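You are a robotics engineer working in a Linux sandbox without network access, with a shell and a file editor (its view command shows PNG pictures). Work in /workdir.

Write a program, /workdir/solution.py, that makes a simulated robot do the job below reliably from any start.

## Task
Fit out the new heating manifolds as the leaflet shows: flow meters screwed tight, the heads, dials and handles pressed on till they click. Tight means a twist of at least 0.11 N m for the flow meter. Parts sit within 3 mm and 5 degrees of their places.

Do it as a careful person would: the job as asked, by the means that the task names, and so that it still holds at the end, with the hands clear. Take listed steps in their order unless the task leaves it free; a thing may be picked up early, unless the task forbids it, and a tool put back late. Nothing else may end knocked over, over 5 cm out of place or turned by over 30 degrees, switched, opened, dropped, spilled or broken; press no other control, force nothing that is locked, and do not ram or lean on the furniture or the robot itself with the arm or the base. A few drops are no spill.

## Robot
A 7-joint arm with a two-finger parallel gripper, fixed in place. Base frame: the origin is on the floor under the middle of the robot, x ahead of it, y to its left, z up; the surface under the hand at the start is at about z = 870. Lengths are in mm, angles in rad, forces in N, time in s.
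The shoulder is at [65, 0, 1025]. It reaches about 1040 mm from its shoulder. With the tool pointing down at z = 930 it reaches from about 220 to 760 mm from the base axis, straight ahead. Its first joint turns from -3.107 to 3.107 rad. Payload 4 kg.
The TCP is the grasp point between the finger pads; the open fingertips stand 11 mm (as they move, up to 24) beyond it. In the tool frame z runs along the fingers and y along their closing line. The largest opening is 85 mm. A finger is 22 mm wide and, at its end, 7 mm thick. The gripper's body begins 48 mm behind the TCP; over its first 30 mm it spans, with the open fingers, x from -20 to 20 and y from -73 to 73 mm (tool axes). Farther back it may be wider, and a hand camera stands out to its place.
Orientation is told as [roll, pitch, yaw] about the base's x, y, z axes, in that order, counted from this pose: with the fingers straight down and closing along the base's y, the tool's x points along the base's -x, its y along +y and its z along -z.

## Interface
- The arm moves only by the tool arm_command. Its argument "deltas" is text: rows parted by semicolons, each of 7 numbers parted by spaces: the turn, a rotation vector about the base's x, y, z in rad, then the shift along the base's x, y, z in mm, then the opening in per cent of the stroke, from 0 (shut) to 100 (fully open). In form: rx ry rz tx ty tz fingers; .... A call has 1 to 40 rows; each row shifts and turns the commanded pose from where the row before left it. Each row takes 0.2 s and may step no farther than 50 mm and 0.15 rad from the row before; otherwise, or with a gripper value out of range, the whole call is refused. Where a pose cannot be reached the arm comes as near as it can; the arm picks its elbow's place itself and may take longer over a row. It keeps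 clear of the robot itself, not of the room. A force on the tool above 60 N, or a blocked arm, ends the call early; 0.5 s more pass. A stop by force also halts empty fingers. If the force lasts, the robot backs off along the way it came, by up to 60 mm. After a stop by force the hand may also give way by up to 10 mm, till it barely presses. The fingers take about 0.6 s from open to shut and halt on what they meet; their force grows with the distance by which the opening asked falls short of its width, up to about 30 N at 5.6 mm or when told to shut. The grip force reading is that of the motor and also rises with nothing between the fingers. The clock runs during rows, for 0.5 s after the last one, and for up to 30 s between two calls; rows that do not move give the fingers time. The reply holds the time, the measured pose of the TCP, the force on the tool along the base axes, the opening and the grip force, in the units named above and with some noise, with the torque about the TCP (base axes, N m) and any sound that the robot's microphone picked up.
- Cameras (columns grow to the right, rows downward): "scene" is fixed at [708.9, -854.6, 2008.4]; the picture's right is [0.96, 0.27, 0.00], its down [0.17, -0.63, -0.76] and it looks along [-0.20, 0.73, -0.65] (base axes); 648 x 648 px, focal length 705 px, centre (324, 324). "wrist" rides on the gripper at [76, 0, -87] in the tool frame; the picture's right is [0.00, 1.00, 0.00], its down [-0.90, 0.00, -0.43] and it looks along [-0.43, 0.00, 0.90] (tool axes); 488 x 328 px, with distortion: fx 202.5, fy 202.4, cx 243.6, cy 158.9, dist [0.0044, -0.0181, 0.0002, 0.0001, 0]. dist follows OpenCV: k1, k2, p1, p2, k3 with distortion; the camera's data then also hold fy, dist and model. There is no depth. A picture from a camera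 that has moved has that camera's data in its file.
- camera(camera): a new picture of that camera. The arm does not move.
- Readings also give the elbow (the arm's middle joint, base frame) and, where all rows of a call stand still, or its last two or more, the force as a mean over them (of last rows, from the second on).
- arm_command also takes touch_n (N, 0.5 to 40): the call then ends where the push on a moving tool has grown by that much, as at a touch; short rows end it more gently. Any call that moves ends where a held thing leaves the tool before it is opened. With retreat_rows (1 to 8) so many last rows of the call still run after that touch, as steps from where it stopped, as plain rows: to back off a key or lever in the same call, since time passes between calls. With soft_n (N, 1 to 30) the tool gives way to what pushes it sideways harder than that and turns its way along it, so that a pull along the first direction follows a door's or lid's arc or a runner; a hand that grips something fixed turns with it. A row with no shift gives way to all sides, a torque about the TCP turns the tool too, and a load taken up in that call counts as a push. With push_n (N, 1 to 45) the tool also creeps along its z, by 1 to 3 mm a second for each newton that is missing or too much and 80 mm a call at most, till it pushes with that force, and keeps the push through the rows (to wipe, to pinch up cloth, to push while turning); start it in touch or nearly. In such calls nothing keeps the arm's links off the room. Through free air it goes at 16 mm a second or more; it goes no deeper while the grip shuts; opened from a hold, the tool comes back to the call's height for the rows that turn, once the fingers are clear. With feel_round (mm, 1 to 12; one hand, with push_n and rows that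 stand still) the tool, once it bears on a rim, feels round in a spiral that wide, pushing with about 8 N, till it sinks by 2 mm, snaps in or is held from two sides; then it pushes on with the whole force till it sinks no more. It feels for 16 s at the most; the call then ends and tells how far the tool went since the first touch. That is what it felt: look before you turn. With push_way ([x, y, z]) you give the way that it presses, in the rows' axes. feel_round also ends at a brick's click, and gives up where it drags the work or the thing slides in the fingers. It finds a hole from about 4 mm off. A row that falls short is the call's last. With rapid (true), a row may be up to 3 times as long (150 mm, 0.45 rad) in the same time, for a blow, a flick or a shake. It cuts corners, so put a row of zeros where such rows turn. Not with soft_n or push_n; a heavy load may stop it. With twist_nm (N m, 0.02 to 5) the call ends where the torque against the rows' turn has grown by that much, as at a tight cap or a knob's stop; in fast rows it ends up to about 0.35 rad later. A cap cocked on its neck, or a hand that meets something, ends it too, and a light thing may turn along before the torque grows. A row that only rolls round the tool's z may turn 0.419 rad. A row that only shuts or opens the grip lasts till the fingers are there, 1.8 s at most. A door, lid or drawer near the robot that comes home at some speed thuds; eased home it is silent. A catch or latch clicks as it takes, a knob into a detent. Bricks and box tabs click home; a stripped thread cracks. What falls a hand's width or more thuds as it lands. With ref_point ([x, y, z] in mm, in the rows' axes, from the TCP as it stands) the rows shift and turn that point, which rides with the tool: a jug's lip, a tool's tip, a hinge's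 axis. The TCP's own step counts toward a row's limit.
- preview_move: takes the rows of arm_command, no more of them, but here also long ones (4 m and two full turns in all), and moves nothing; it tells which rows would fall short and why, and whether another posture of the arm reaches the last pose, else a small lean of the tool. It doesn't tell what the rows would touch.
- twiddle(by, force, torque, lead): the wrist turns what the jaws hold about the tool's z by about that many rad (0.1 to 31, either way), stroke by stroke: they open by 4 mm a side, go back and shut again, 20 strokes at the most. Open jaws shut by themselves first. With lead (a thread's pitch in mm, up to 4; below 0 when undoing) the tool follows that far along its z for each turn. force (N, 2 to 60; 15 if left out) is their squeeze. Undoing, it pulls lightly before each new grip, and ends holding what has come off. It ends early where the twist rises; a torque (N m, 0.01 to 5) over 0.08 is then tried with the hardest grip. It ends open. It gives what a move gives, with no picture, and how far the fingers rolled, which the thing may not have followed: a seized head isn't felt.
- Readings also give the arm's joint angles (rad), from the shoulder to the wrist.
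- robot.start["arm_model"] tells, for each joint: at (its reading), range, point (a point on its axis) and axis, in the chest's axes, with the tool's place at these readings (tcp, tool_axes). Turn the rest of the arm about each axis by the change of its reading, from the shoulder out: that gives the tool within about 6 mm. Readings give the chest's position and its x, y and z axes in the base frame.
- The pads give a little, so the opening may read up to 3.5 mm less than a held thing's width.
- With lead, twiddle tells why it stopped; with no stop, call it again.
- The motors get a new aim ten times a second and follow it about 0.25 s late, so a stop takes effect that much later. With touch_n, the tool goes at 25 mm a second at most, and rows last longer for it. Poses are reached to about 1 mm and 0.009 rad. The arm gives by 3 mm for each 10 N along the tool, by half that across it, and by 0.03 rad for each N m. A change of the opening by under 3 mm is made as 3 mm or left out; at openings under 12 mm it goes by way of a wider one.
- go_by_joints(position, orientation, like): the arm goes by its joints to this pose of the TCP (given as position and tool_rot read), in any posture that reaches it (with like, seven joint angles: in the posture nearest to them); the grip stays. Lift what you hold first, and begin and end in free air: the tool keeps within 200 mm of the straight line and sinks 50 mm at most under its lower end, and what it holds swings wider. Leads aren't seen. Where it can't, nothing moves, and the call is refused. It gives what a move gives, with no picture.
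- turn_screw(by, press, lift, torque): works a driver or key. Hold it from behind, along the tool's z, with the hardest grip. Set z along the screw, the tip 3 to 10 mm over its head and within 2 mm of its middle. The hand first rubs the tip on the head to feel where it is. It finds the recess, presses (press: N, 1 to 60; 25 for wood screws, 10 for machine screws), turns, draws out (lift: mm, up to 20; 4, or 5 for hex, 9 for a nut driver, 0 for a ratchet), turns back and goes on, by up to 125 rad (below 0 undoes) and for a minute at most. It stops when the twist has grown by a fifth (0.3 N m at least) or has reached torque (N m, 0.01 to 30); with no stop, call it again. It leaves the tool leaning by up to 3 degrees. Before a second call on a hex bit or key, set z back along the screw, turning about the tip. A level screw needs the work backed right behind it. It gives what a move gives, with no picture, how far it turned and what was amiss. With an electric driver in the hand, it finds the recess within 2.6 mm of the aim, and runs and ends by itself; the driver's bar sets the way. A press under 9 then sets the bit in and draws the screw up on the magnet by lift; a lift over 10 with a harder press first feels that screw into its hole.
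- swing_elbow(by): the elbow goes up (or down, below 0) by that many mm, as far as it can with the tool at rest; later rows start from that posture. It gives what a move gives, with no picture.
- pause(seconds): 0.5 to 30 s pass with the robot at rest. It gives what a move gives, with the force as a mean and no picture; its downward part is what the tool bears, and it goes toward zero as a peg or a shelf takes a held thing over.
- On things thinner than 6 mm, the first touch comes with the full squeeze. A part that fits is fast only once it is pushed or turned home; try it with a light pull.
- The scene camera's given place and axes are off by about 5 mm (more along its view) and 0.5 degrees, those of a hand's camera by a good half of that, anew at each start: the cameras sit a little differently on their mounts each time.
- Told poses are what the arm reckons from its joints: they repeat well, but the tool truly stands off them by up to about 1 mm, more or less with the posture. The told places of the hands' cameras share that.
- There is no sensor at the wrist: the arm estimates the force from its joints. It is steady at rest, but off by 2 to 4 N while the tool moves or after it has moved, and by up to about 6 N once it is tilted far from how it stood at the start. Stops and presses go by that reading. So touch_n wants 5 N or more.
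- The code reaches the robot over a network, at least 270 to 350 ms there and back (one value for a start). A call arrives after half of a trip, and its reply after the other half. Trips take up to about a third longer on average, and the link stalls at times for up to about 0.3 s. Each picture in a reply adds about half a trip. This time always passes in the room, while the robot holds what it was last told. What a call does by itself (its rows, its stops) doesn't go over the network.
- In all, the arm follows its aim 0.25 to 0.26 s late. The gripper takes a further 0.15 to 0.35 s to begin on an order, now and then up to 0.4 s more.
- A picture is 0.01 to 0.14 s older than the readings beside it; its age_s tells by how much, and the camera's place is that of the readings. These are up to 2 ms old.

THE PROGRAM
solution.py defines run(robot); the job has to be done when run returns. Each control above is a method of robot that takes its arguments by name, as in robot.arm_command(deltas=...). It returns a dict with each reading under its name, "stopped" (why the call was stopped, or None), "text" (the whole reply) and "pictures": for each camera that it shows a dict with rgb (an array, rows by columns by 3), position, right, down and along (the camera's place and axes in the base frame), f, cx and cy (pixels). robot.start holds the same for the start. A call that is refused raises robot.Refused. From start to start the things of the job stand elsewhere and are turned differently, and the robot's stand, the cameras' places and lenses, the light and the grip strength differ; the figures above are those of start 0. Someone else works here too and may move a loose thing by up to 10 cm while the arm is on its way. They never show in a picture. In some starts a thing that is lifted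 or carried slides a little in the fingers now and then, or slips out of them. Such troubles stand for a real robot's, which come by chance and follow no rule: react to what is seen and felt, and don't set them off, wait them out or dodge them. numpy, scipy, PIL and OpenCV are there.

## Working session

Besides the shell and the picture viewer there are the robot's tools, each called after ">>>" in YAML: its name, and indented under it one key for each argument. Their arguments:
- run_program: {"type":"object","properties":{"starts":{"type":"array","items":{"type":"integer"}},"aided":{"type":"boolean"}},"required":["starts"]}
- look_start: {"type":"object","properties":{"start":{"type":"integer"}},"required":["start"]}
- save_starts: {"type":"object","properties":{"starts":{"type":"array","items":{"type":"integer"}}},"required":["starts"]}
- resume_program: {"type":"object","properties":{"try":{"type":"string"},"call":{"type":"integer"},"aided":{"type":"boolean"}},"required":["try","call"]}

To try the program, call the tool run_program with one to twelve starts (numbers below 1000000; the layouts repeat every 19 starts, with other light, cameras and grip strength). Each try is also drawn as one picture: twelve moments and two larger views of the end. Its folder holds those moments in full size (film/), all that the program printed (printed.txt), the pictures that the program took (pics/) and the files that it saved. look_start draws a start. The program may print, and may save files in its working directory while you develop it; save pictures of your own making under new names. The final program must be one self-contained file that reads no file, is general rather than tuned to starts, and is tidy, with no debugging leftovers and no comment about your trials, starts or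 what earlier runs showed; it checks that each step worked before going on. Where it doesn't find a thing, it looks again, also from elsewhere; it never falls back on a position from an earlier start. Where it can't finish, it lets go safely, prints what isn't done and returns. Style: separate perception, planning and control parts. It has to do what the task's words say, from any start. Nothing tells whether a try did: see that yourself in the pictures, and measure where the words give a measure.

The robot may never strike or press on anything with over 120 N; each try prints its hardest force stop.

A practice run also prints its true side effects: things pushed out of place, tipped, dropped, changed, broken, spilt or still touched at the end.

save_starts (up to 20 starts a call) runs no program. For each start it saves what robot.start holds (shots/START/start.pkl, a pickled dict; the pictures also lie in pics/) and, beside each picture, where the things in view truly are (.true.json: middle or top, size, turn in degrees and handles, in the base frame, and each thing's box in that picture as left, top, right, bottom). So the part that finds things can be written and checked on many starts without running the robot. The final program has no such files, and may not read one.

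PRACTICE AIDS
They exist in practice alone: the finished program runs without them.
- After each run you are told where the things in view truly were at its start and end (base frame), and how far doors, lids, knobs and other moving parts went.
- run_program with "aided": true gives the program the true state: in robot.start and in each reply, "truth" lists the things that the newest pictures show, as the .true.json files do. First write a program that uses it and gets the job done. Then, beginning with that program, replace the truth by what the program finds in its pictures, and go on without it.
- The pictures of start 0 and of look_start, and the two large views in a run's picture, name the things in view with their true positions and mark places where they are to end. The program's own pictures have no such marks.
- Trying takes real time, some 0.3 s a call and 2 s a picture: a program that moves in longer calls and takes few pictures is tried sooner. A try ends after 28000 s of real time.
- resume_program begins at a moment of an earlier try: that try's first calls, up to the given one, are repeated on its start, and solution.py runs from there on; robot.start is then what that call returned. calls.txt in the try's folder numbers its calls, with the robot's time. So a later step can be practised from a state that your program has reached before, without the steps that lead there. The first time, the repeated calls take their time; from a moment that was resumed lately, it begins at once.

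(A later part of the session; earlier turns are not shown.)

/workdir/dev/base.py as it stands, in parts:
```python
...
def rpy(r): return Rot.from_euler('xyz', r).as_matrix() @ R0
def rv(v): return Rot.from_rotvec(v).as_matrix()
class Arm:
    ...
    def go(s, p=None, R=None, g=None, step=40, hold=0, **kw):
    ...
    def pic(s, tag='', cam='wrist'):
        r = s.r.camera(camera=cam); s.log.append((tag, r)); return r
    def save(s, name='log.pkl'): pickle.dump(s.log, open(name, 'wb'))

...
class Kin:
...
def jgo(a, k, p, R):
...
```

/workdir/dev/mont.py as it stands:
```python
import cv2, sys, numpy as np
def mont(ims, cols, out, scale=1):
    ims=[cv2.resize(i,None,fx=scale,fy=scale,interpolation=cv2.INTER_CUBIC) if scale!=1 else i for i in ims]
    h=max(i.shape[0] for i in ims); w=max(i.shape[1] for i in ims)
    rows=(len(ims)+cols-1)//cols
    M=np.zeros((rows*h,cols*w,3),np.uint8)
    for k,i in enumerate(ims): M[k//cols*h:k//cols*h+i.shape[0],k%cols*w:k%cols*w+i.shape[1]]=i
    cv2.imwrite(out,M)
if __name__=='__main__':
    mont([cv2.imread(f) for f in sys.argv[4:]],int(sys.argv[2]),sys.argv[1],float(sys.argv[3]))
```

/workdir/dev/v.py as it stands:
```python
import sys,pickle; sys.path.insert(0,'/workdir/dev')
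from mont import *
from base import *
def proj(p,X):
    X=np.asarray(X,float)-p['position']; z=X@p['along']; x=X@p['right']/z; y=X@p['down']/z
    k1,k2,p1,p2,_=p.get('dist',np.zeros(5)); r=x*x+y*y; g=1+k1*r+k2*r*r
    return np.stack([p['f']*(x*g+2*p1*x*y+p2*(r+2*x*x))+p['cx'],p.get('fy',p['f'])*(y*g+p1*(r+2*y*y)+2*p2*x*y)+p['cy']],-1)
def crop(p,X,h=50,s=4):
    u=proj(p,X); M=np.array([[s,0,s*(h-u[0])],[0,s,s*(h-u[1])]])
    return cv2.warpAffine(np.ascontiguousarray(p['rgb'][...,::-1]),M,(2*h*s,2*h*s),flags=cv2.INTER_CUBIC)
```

View /workdir/dev/a.png

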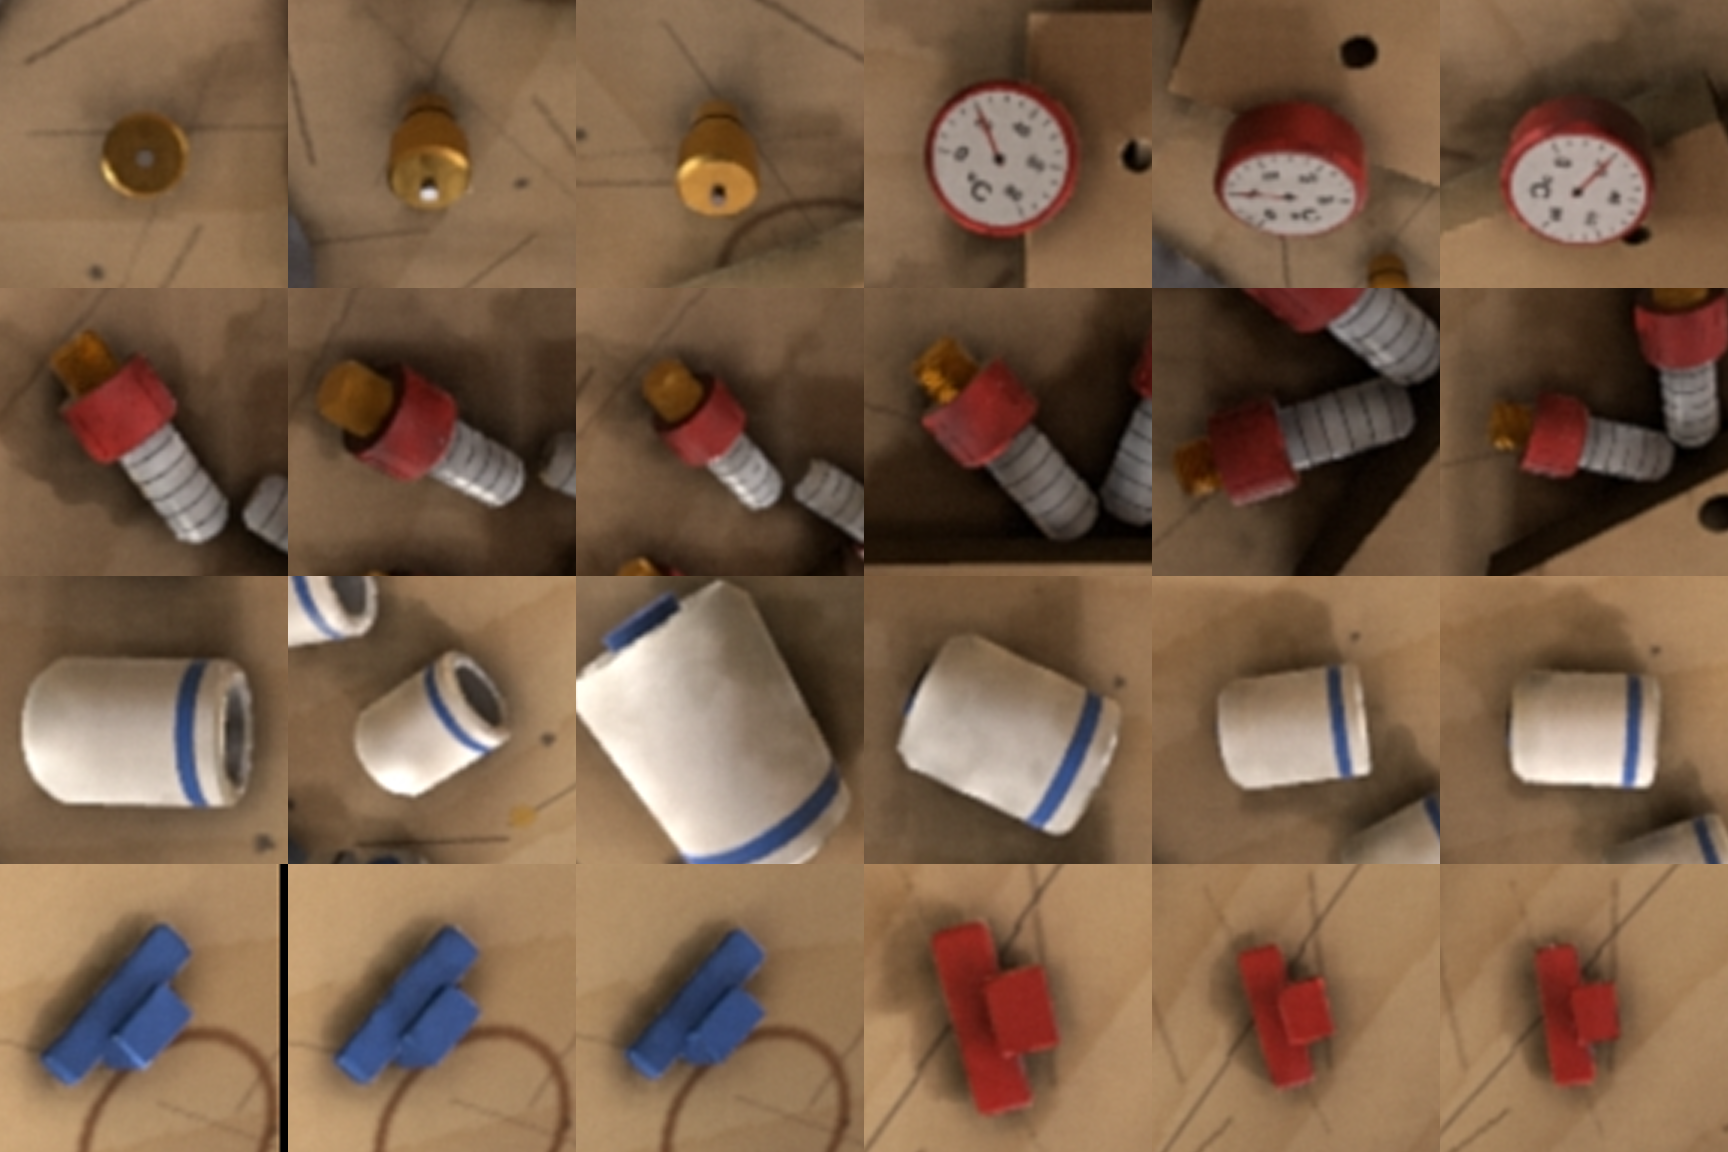

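View /workdir/dev/b.png

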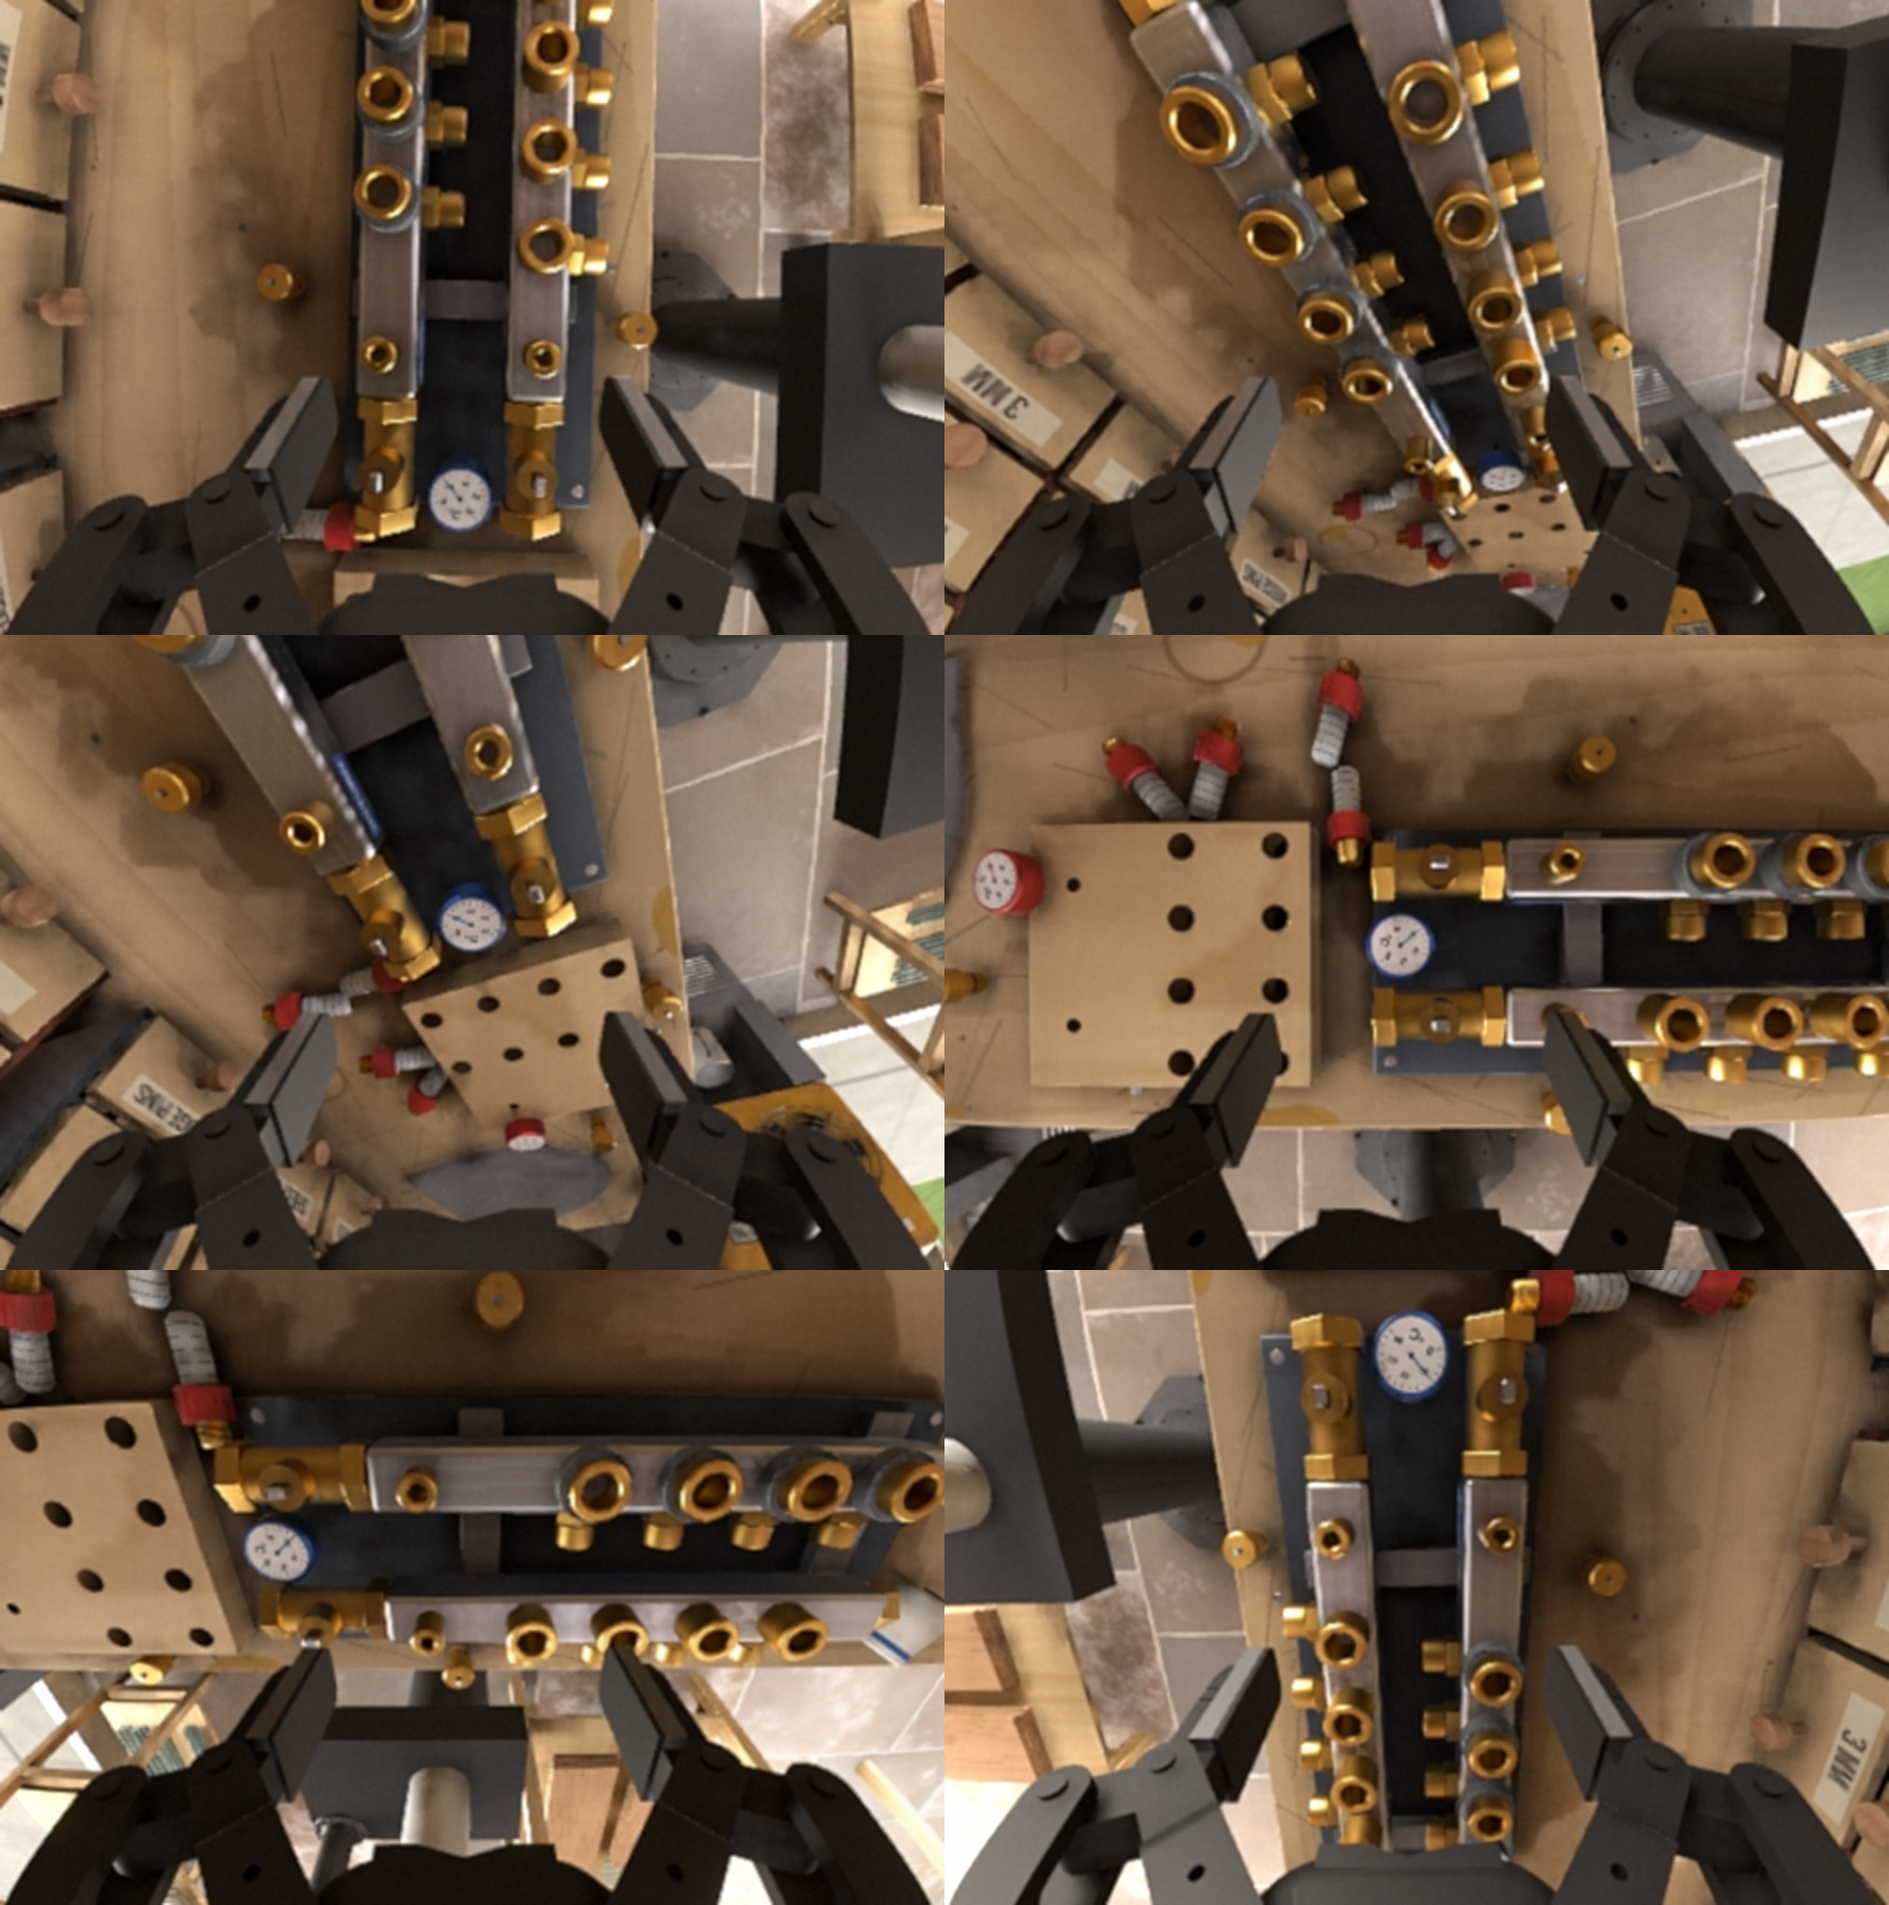

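```bash
cd /workdir && cat >> dev/v.py <<'EOF'
def rayz(p,u,z):
    d=p['along']+p['right']*(u[0]-p['cx'])/p['f']+p['down']*(u[1]-p['cy'])/p['f']
    return p['position']+d*(z-p['position'][2])/d[2]
def fix(p,c):
    p=dict(p); C=np.array([p['right'],p['down'],p['along']]).T
    p['position']=p['position']+C@c[:3]; C=C@rv(c[3:6]); p['right'],p['down'],p['along']=C.T
    return p
def ortho(p,o,ex,ey,w,h,s):
    U,V=np.meshgrid(np.arange(w*s)/s,np.arange(h*s)/s)
    X=np.array(o,float)+U[...,None]*np.array(ex)+V[...,None]*np.array(ey)
    u=proj(p,X).astype(np.float32)
    return cv2.remap(np.ascontiguousarray(p['rgb'][...,::-1]),u[...,0],u[...,1],cv2.INTER_CUBIC)
EOF
cat > dev/cal1.py <<'EOF'
from v import *
from scipy.optimize import least_squares
L=pickle.load(open('runs/005_start1/log.pkl','rb'))
P=[r['pictures']['wrist'] for t,r in L]
H=np.array([[x,y,896.] for y in (122,187) for x in (461,510,559,608)]+[[485,260,896],[582,260,896]])
def hole(p,X,r):
    s=4;h=int(r*2)
    im=ortho(p,X-[h,h,0],[1,0,0],[0,1,0],2*h,2*h,s).astype(float)[...,2]
    u=proj(p,X)
    if not(15<u[0]<473 and 15<u[1]<185) or (X-p['position'])@p['along']<50 or np.linalg.norm(X-p['position'])>330: return
    bg=np.median(im); 
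    m=(im<bg*0.6).astype(np.uint8)
    n,l,st,c=cv2.connectedComponentsWithStats(m)
    if n<2: return
    i=1+st[1:,4].argmax(); 
    cn=cv2.findContours((l==i).astype(np.uint8),cv2.RETR_EXTERNAL,cv2.CHAIN_APPROX_NONE)[0][0]
    hull=cv2.convexHull(cn); M=cv2.moments(hull); rr=np.sqrt(M['m00']/np.pi)/s
    if abs(rr/r-1)>.2 or st[i,0]==0 or st[i,1]==0 or st[i,4]<.9*M['m00']: return
    return X+[M['m10']/M['m00']/s-h,M['m01']/M['m00']/s-h,0],rr
p=P[11]
for u in [(173,108),(173,146),(173,184),(122,109),(122,146),(122,184),(122,221),(67,129),(67,202)]: print(rayz(p,u,896).round())
c=np.zeros(6)
for it in range(4):
    obs=[]
    for i,p in enumerate(P):
        q=fix(p,c)
        for j,X in enumerate(H):
            o=hole(q,X,8.3 if j<8 else 4.3)
            if o: obs.append((i,j,proj(q,o[0]),o[1]))
    def res(x):
        Q={i:fix(P[i],x[:6]) for i in set(o[0] for o in obs)}
        return np.concatenate([proj(Q[i],np.r_[x[7+2*j:9+2*j],x[6]])-u for i,j,u,_ in obs]+[x[:6]*[.05,.05,.05,30,30,30]])
    r=least_squares(res,np.r_[c,H[0,2],H[:,:2].ravel()],loss='soft_l1',f_scale=.3)
    c=r.x[:6];H=np.c_[r.x[7:].reshape(-1,2),np.full(10,r.x[6])]
    print(len(obs),c.round(4),np.sqrt(np.mean(r.fun**2)),np.median(abs(r.fun)))
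print(H.round(2),[np.median([o[3] for o in obs if o[1]==j]).round(2) for j in range(10)])
E=r.fun[:-6].reshape(-1,2)
for i in sorted(set(o[0] for o in obs)):
    e=E[[k for k,o in enumerate(obs) if o[0]==i]]; print(i,len(e),e.mean(0).round(2),e.std(0).round(2))
np.save('dev/c5.npy',c)
EOF
python3 dev/cal1.py
```

```text
[593. 136. 896.]
[547. 136. 896.]
[501. 136. 896.]
[592. 198. 896.]
[547. 198. 896.]
[501. 198. 896.]
[456. 198. 896.]
[568. 264. 896.]
[479. 264. 896.]
8 [ 1.0787e+00 -7.5890e-01 -4.9212e+00  1.4000e-03  2.8000e-03  1.2200e-02] 0.2579699020185497 0.0784724533418455
13 [ 1.5860e+00 -2.9677e+00 -3.6507e+00 -4.4000e-03  6.0000e-04  8.2000e-03] 0.16637608108316174 0.10508489058185401
43 [ 1.7155e+00 -2.0758e+00 -3.9688e+00 -9.0000e-04  1.0000e-04  6.9000e-03] 0.2185455897302808 0.1267340329318145
44 [ 1.8551e+00 -1.9460e+00 -4.0684e+00 -3.0000e-04 -4.0000e-04  6.3000e-03] 0.22131715674111785 0.14667081676118698
[[458.51 139.03 896.3 ]
 [511.16 125.73 896.3 ]
 [553.01 113.78 896.3 ]
 [605.85 113.04 896.3 ]
 [458.35 198.78 896.3 ]
 [504.49 198.71 896.3 ]
 [550.4  198.75 896.3 ]
 [596.31 198.75 896.3 ]
 [482.49 268.63 896.3 ]
 [580.73 265.09 896.3 ]] [np.float64(8.33), np.float64(nan), np.float64(nan), np.float64(nan), np.float64(8.32), np.float64(8.33), np.float64(8.31), np.float64(8.3), np.float64(4.38), np.float64(nan)]
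0 5 [ 0.35 -0.05] [0.11 0.07]
8 1 [-0.03 -0.2 ] [0. 0.]
9 6 [0.06 0.1 ] [0.06 0.1 ]
10 3 [-0.1  -0.11] [0.05 0.05]
11 3 [-0.   -0.31] [0.11 0.06]
18 3 [-0.36 -0.15] [0.3  0.08]
19 4 [-0.3  0.2] [0.24 0.05]
20 5 [0.03 0.24] [0.09 0.02]
21 1 [0.15 0.06] [0. 0.]
25 3 [0.11 0.19] [0.06 0.24]
26 1 [-0.16  0.04] [0. 0.]
28 1 [0.03 0.4 ] [0. 0.]
29 4 [-0.2  -0.13] [0.18 0.11]
35 2 [ 0.18 -0.22] [0.14 0.14]
36 2 [ 0.15 -0.19] [0.05 0.07]
numpy/_core/fromnumeric.py:3860: RuntimeWarning: Mean of empty slice.
  return _methods._mean(a, axis=axis, dtype=dtype,
numpy/_core/_methods.py:144: RuntimeWarning: invalid value encountered in scalar divide
  ret = ret.dtype.type(ret / rcount)
```

```bash
cd /workdir && sed -i 's/for y in (122,187) for x in (461,510,559,608)\]+\[\[485,260,896\],\[582,260,896\]\]/for y in (139,199) for x in (458,504,550,596)]+[[482,269,896],[573,269,896]]/; s/^c=np.zeros(6)/c=np.load("dev\/c5.npy")/' dev/cal1.py && python3 dev/cal1.py | tail -n +10 && cat > dev/o1.py <<'EOF'
from v import *
L=pickle.load(open('runs/005_start1/log.pkl','rb')); c=np.load('dev/c5.npy')
P=[fix(r['pictures']['wrist'],c) for t,r in L]
def tri(obs):
    A=np.zeros((3,3));b=np.zeros(3)
    for i,u in obs:
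        p=P[i]; d=rayz(p,u,0)-p['position']; d/=np.linalg.norm(d); M=np.eye(3)-np.outer(d,d); A+=M; b+=M@p['position']
    return np.linalg.solve(A,b)
k=1952/1916/2
def U(i,x,y):
    col,row={2:(0,0),6:(1,0),8:(0,1),11:(1,1),17:(0,2),22:(1,2)}[i]
    return i,(x*k-488*col-.25,y*k-328*row-.25)
if __name__=='__main__':
  for n,o in dict(rear1=[U(2,390,194),U(11,1755,873),U(17,610,1511),U(22,1517,1709),U(6,1388,388)],
    rear2=[U(2,391,96),U(11,1842,873),U(17,723,1511),U(22,1514,1784),U(6,1346,325)],
    front1=[U(2,553,249),U(17,540,1666),U(22,1360,1670),U(6,1540,383)],
    front2=[U(2,556,153),U(22,1367,1752),U(6,1516,314)],
    pockR=[U(2,385,361),U(8,307,846),U(11,1589,875),U(17,423,1515),U(22,1525,1558)],
    pockF=[U(2,550,364),U(8,497,765),U(17,434,1665),U(22,1352,1561)],
    spR=[U(2,381,491),U(8,382,960),U(11,1461,875),U(17,282,1516),U(22,1529,1411)],
    spF=[U(2,548,493),U(8,544,908),U(11,1461,1040),U(17,315,1667),U(22,1338,1416)],
    screw=[U(2,586,498),U(8,600,883),U(11,1411,1077),U(22,1295,1376)],
    barc=[U(2,576,403),U(8,546,803),U(11,1530,1059),U(22,1325,1504)],
    dial=[U(2,467,507),U(8,478,936),U(11,1420,959),U(17,281,1575),U(22,1431,1373)],
    ).items(): print(n,tri(o).round(1))
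EOF
python3 dev/o1.py
```

```text
87 [ 2.0656e+00 -1.8234e+00 -4.0406e+00  2.0000e-04 -1.2000e-03  6.1000e-03] 0.2369298940604796 0.1491844758951686
87 [ 2.0761e+00 -1.8135e+00 -4.0581e+00  2.0000e-04 -1.2000e-03  6.1000e-03] 0.2380316584703186 0.14782511765272943
87 [ 2.0717e+00 -1.8181e+00 -4.0563e+00  2.0000e-04 -1.2000e-03  6.1000e-03] 0.23759323363193316 0.15070836237694607
87 [ 2.073e+00 -1.814e+00 -4.056e+00  2.000e-04 -1.200e-03  6.100e-03] 0.23804272768010767 0.1519940475558741
[[458.53 139.02 896.4 ]
 [504.29 138.99 896.4 ]
 [550.18 138.93 896.4 ]
 [596.15 138.82 896.4 ]
 [458.37 198.81 896.4 ]
 [504.49 198.75 896.4 ]
 [550.35 198.78 896.4 ]
 [596.28 198.76 896.4 ]
 [482.47 268.64 896.4 ]
 [572.46 268.74 896.4 ]] [np.float64(8.33), np.float64(8.33), np.float64(8.35), np.float64(8.34), np.float64(8.31), np.float64(8.31), np.float64(8.31), np.float64(8.31), np.float64(4.38), np.float64(4.1)]
0 8 [ 0.36 -0.03] [0.08 0.05]
8 2 [-0.05 -0.04] [0.06 0.09]
9 9 [0.06 0.14] [0.07 0.08]
10 7 [-0.12 -0.05] [0.06 0.1 ]
11 6 [ 0.04 -0.29] [0.09 0.07]
12 3 [ 0.11 -0.06] [0.09 0.05]
17 3 [0.16 0.01] [0.15 0.02]
18 7 [-0.41 -0.17] [0.3  0.23]
19 8 [-0.4   0.25] [0.19 0.07]
20 6 [0.05 0.25] [0.11 0.06]
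21 4 [-0.03  0.08] [0.13 0.07]
25 4 [0.22 0.23] [0.07 0.28]
26 1 [-0.23 -0.01] [0. 0.]
28 3 [0.07 0.16] [0.05 0.24]
29 5 [-0.12 -0.07] [0.18 0.16]
35 5 [ 0.01 -0.18] [0.2  0.14]
36 6 [ 0.14 -0.23] [0.1  0.11]
rear1 [ 574.6 -111.7  944.3]
rear2 [ 574.9 -160.6  943.9]
front1 [491.7 -85.5 947.1]
front2 [ 491.6 -135.2  946.1]
pockR [574.6 -27.6 946.2]
pockF [491.6 -27.7 946.1]
spR [574.7  36.5 945.3]
spF [491.3  36.9 946.4]
screw [455.7  66.2 887.1]
barc [475.2  -2.2 924.7]
dial [532.   59.  915.3]
```

```bash
cd /workdir && cat > dev/o2.py <<'EOF'
from o1 import *
def grid(im,o,s,sx=1,sy=1,st=10):
    h,w=im.shape[:2]; ov=im.copy()
    for k in range(0,w//s+1):
        if (o[0]+sx*k)%st==0:
            cv2.line(ov,(k*s,0),(k*s,h),(0,255,0),1)
            if (o[0]+sx*k)%(2*st)==0: cv2.putText(im,str(o[0]+sx*k),(k*s+1,10),0,.4,(255,255,0),1);cv2.putText(ov,str(o[0]+sx*k),(k*s+1,10),0,.4,(255,255,0),1)
    for k in range(0,h//s+1):
        if (o[1]+sy*k)%st==0:
            cv2.line(ov,(0,k*s),(w,k*s),(0,255,0),1)
            for I in (im,ov): cv2.putText(I,str(o[1]+sy*k),(1,k*s-1),0,.4,(255,255,0),1)
    return cv2.addWeighted(im,.75,ov,.25,0)
O=np.array([533.1,-27.65,870])
def med(z,ids,y0,w,x0=-85,h=170,s=4):
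    S=[]
    for i in ids:
        im=ortho(P[i],O+[x0,y0,z],[0,1,0],[1,0,0],w,h,s).astype(np.float32)
        m=np.full((328,488,3),255,np.uint8); m[190:]=0; m[190:290,175:310]=255
        m=ortho(dict(P[i],rgb=m),O+[x0,y0,z],[0,1,0],[1,0,0],w,h,s)
        im[m<250]=np.nan; S.append(im)
    return grid(np.nan_to_num(np.nanmedian(S,0)).astype(np.uint8),(y0,x0),s)
if __name__=='__main__':
    import warnings; warnings.simplefilter('ignore')
    ids=[1,2,3,4,11,12,13,14,21,22,23,24]
    mont([med(z,ids,-300,420) for z in (75,55,12)],1,'dev/a.png')
EOF
python3 dev/o2.py
```

```text
(no output)
```

View /workdir/dev/a.png

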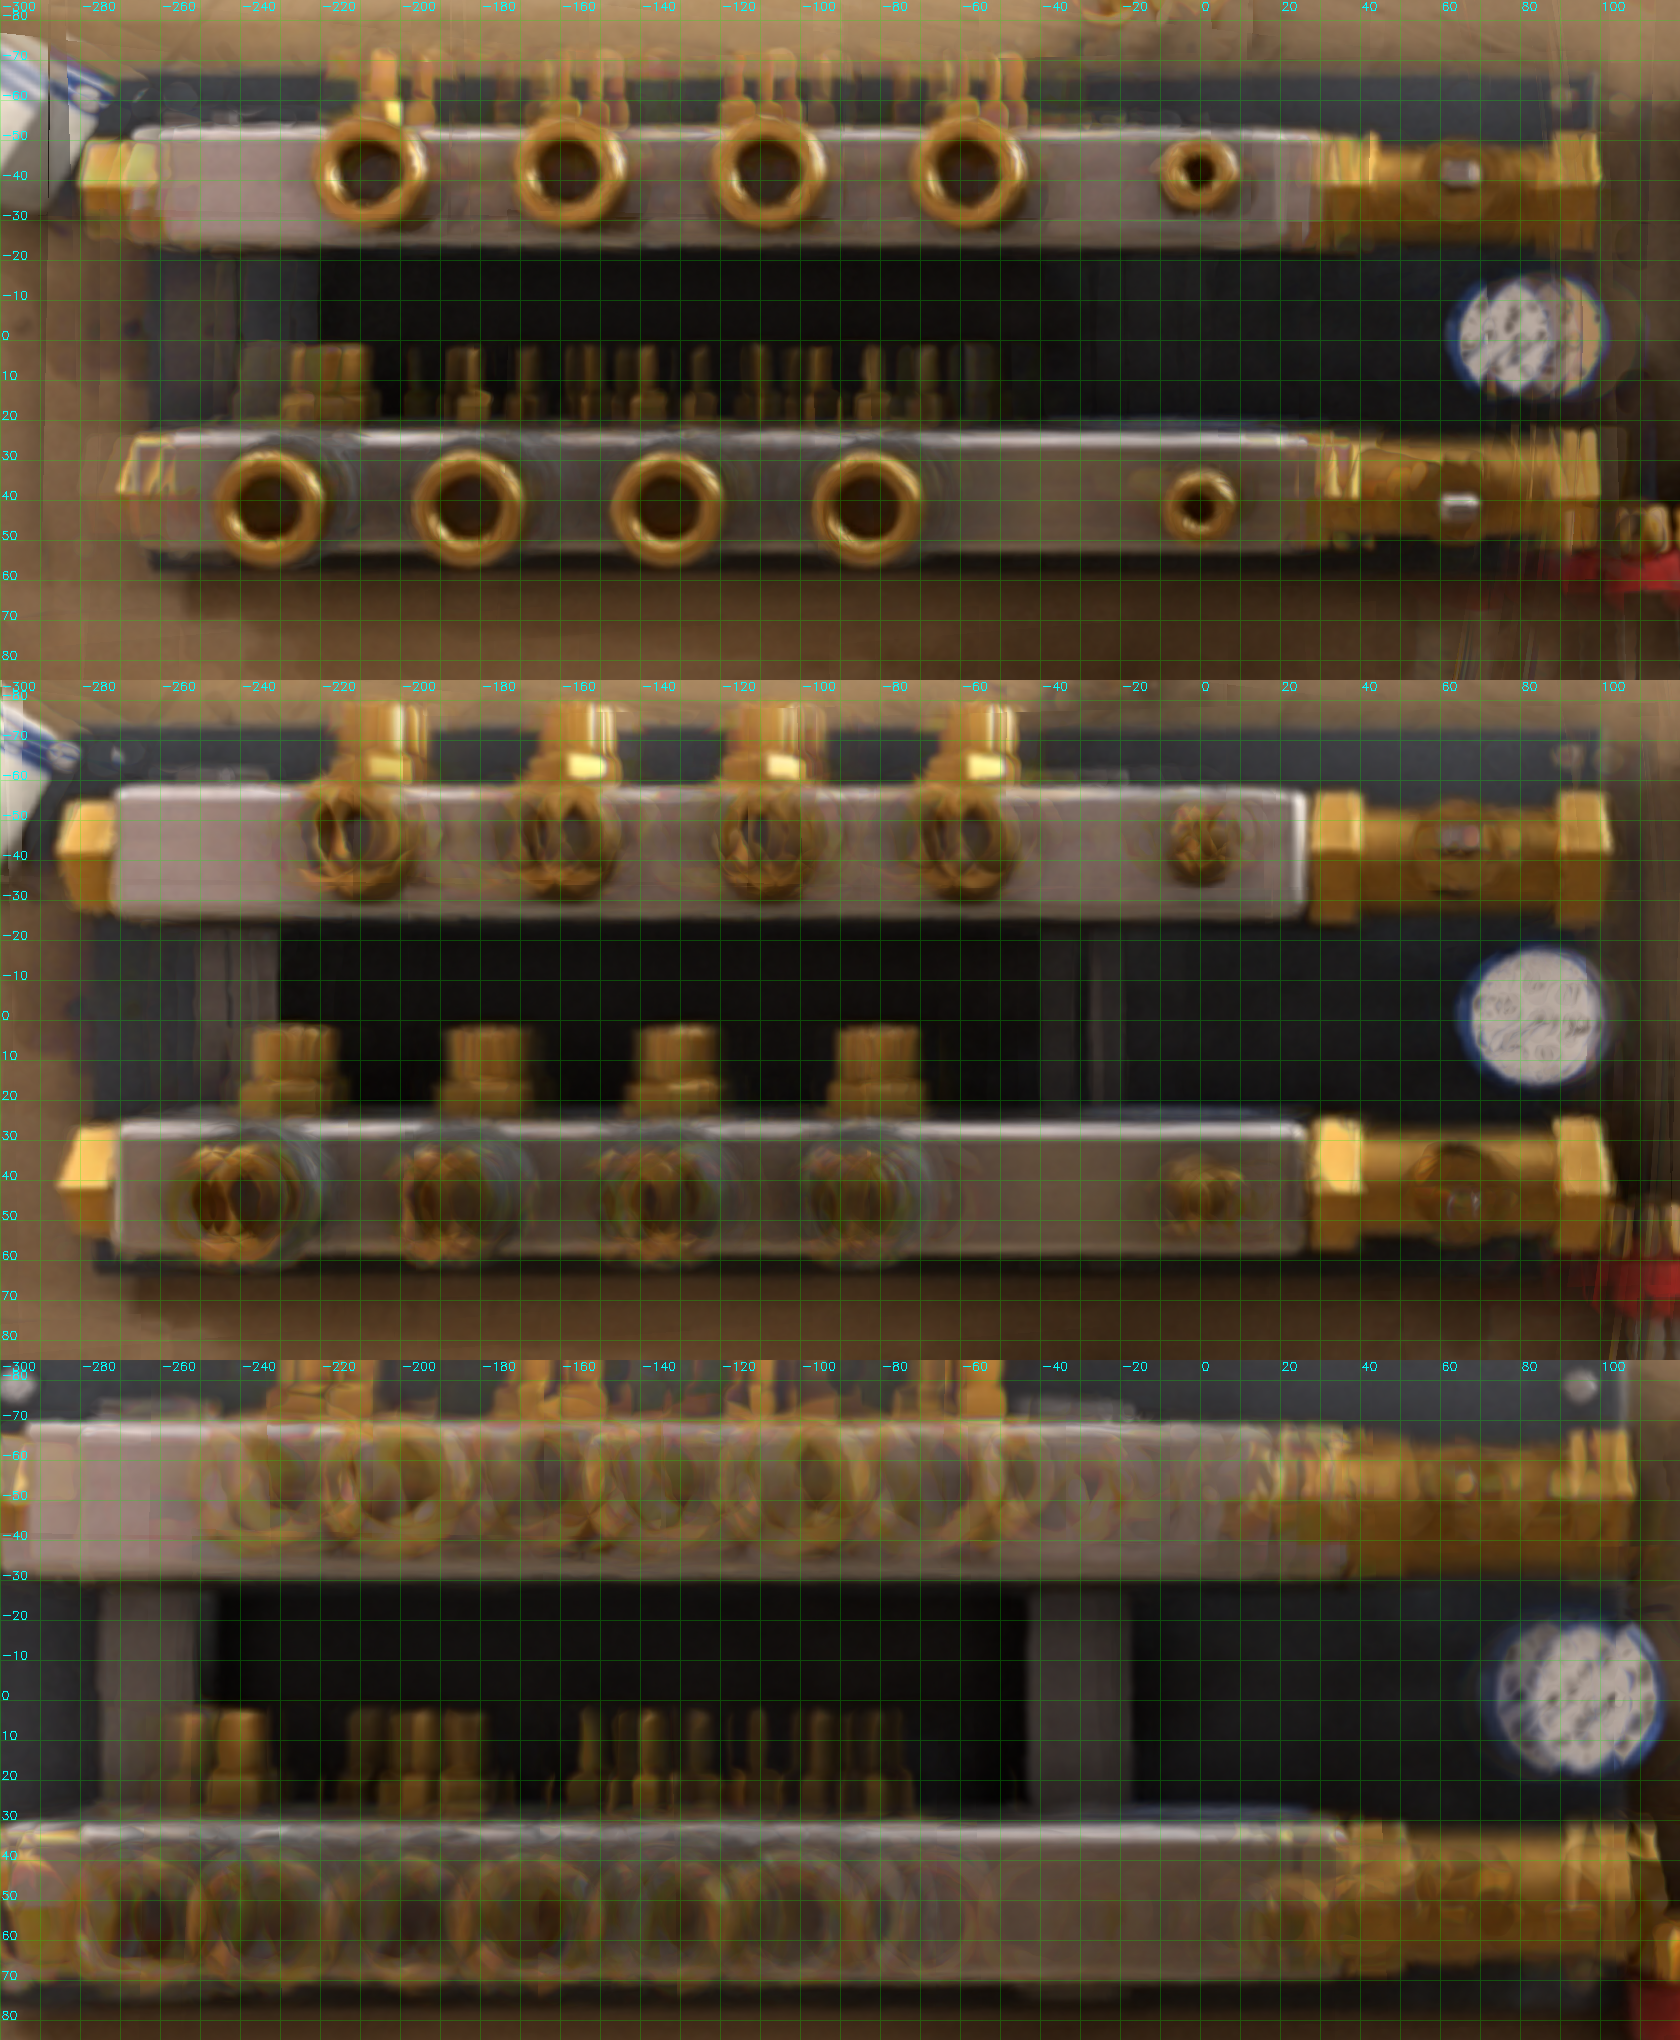

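```bash
cd /workdir
cat dev/base.py > solution.py; cat >> solution.py <<'EOF'
def run(robot):
    a = Arm(robot); k = Kin(robot.start)
    s = robot.start['pictures']['scene']
    jgo(a, k, [400, 250, 1200], rpy([0,0,2.5]))
    jgo(a, k, [150, 550, 1300], rpy([0,0,3.14+1.2]))
    c = s['position'] + 400 * s['along']
    z = -s['right']
    for name, x, gs in (('side', -s['down'], (100,)), ('front', s['along'], (100, 50, 20)), ('cam', -s['along'], (100,))):
        R = np.array([x, np.cross(z, x), z]).T; R = Rot.from_matrix(R).as_matrix()
        if not jgo(a, k, c + 90 * z, R): continue
        for g in gs:
            a.go(g=g, hold=5); a.pic(name, 'scene'); a.log[-1][1]['arm'] = a.last
            a.pic(name + 'w'); a.log[-1][1]['arm'] = a.last; print(g, a.last['grip_width'])
    for g in (0, 10, 30, 40, 60, 70, 80, 90):
        a.go(g=g, hold=5); a.pic('w'); a.log[-1][1]['arm'] = a.last; print(g, a.last['grip_width'], a.last['finger_force'])
    a.save()
EOF
```

```text
(no output)
```

>>> run_program:
  starts: [10]

```text
start 10: the program ran to its end; ended at 80 s after 35 calls; force stops 0; side effects: none; picture: runs/006_start10/film.png
truly, at the start (base frame, mm): valve insert middle [561.0, 203.0, 888.0], turned -97.0 degrees; valve insert middle [545.0, 305.0, 888.0], turned 87.0 degrees; valve insert middle [289.0, 295.0, 888.0], turned -17.0 degrees; valve insert middle [519.0, 208.0, 888.0], turned 100.0 degrees; flow meter middle [503.0, 459.0, 883.0], turned 110.0 degrees; valve head middle [424.0, -200.0, 890.0], turned 117.0 degrees; flow meter middle [423.0, 540.0, 883.0], turned 178.0 degrees; valve head middle [520.0, 16.0, 890.0], turned 88.0 degrees; flow meter middle [457.0, 226.0, 895.0], turned -94.0 degrees; valve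 head middle [331.0, -287.0, 890.0], turned -56.0 degrees; flow meter middle [310.0, 533.0, 883.0], turned 177.0 degrees; valve head middle [465.0, -396.0, 890.0], turned 49.0 degrees; dial thermometer middle [433.0, 304.0, 883.0], turned 43.0 degrees; wing handle middle [613.0, -213.0, 878.0], turned 52.0 degrees; dial thermometer middle [529.0, 378.0, 886.0], turned 145.0 degrees; wing handle middle [323.0, -172.0, 878.0], turned 33.0 degrees
truly, at the end (base frame, mm): valve insert middle [289.0, 295.0, 888.0], turned -17.0 degrees; valve insert middle [519.0, 208.0, 888.0], turned 100.0 degrees; flow meter middle [503.0, 459.0, 883.0], turned 110.0 degrees; flow meter middle [423.0, 540.0, 883.0], turned 178.0 degrees; flow meter middle [457.0, 226.0, 895.0], turned -94.0 degrees; valve head middle [331.0, -287.0, 890.0], turned -56.0 degrees; flow meter middle [310.0, 533.0, 883.0], turned 177.0 degrees; valve head middle [465.0, -396.0, 890.0], turned 49.0 degrees; dial thermometer middle [433.0, 304.0, 883.0], turned 43.0 degrees; wing handle middle [613.0, -213.0, 878.0], turned 52.0 degrees; dial thermometer middle [529.0, 378.0, 886.0], turned 145.0 degrees
[ 0.63  0.28  0.    1.03 -0.    1.83 -1.27] [0.611, 0.29, -0.031, 1.021, 0.01, 1.836, -1.285] 12.0 [0.1 0.  0. ] [ 0.3 -0.4 -0.7] None
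no ik [150, 550, 1300]
[ 1.64  0.48 -0.    1.07 -1.58 -1.19  0.94] [1.623, 0.476, -0.024, 1.073, -1.569, -1.196, 0.935] 22.1 [ 0.3 -0.1  0. ] [ 1.2 -0.5  0.6] None
100 85.3
[ 1.64  0.48  0.    1.07 -1.58 -1.19 -0.64] [1.607, 0.478, -0.056, 1.07, -1.557, -1.208, -0.628] 31.1 [-0.1 -0.1  0.1] [ 0.9 -0.2  0.1] None
100 85.3
50 43.2
20 17.1
[ 1.64  0.48  0.01  1.07  1.56  1.19 -0.63] [1.651, 0.473, 0.026, 1.075, 1.548, 1.176, -0.63] 52.3 [-0.3 -0.3  0.5] [ 0.9  0.  -0.3] None
100 85.3
0 0.0 31.4
10 8.1 0.0
30 26.1 0.1
40 33.9 0.1
60 50.8 0.0
70 60.0 0.2
80 67.9 0.1
90 76.8 0.1
```

```bash
cd /workdir && cat > dev/o3.py <<'EOF'
from o2 import *
L=pickle.load(open('runs/006_start10/log.pkl','rb'))
out=[]
for t,r in L:
    if 'scene' in r['pictures']:
        p=r['pictures']['scene']; a=r['arm']; R=rpy(a['tool_rot']); x=np.array(a['position'])
        ey=R[:,0] if t=='side' else R[:,1]
        im=ortho(p,x+R[:,2]*-260+ey*-120,R[:,2],ey,300,240,3)
        im=(255*(im/255.)**.6).astype(np.uint8)
        out.append(grid(im,(-260,-120),3))
mont([out[i] for i in (0,1,2,4)],2,'dev/a.png')
EOF
python3 dev/o3.py
```

```text
(no output)
```

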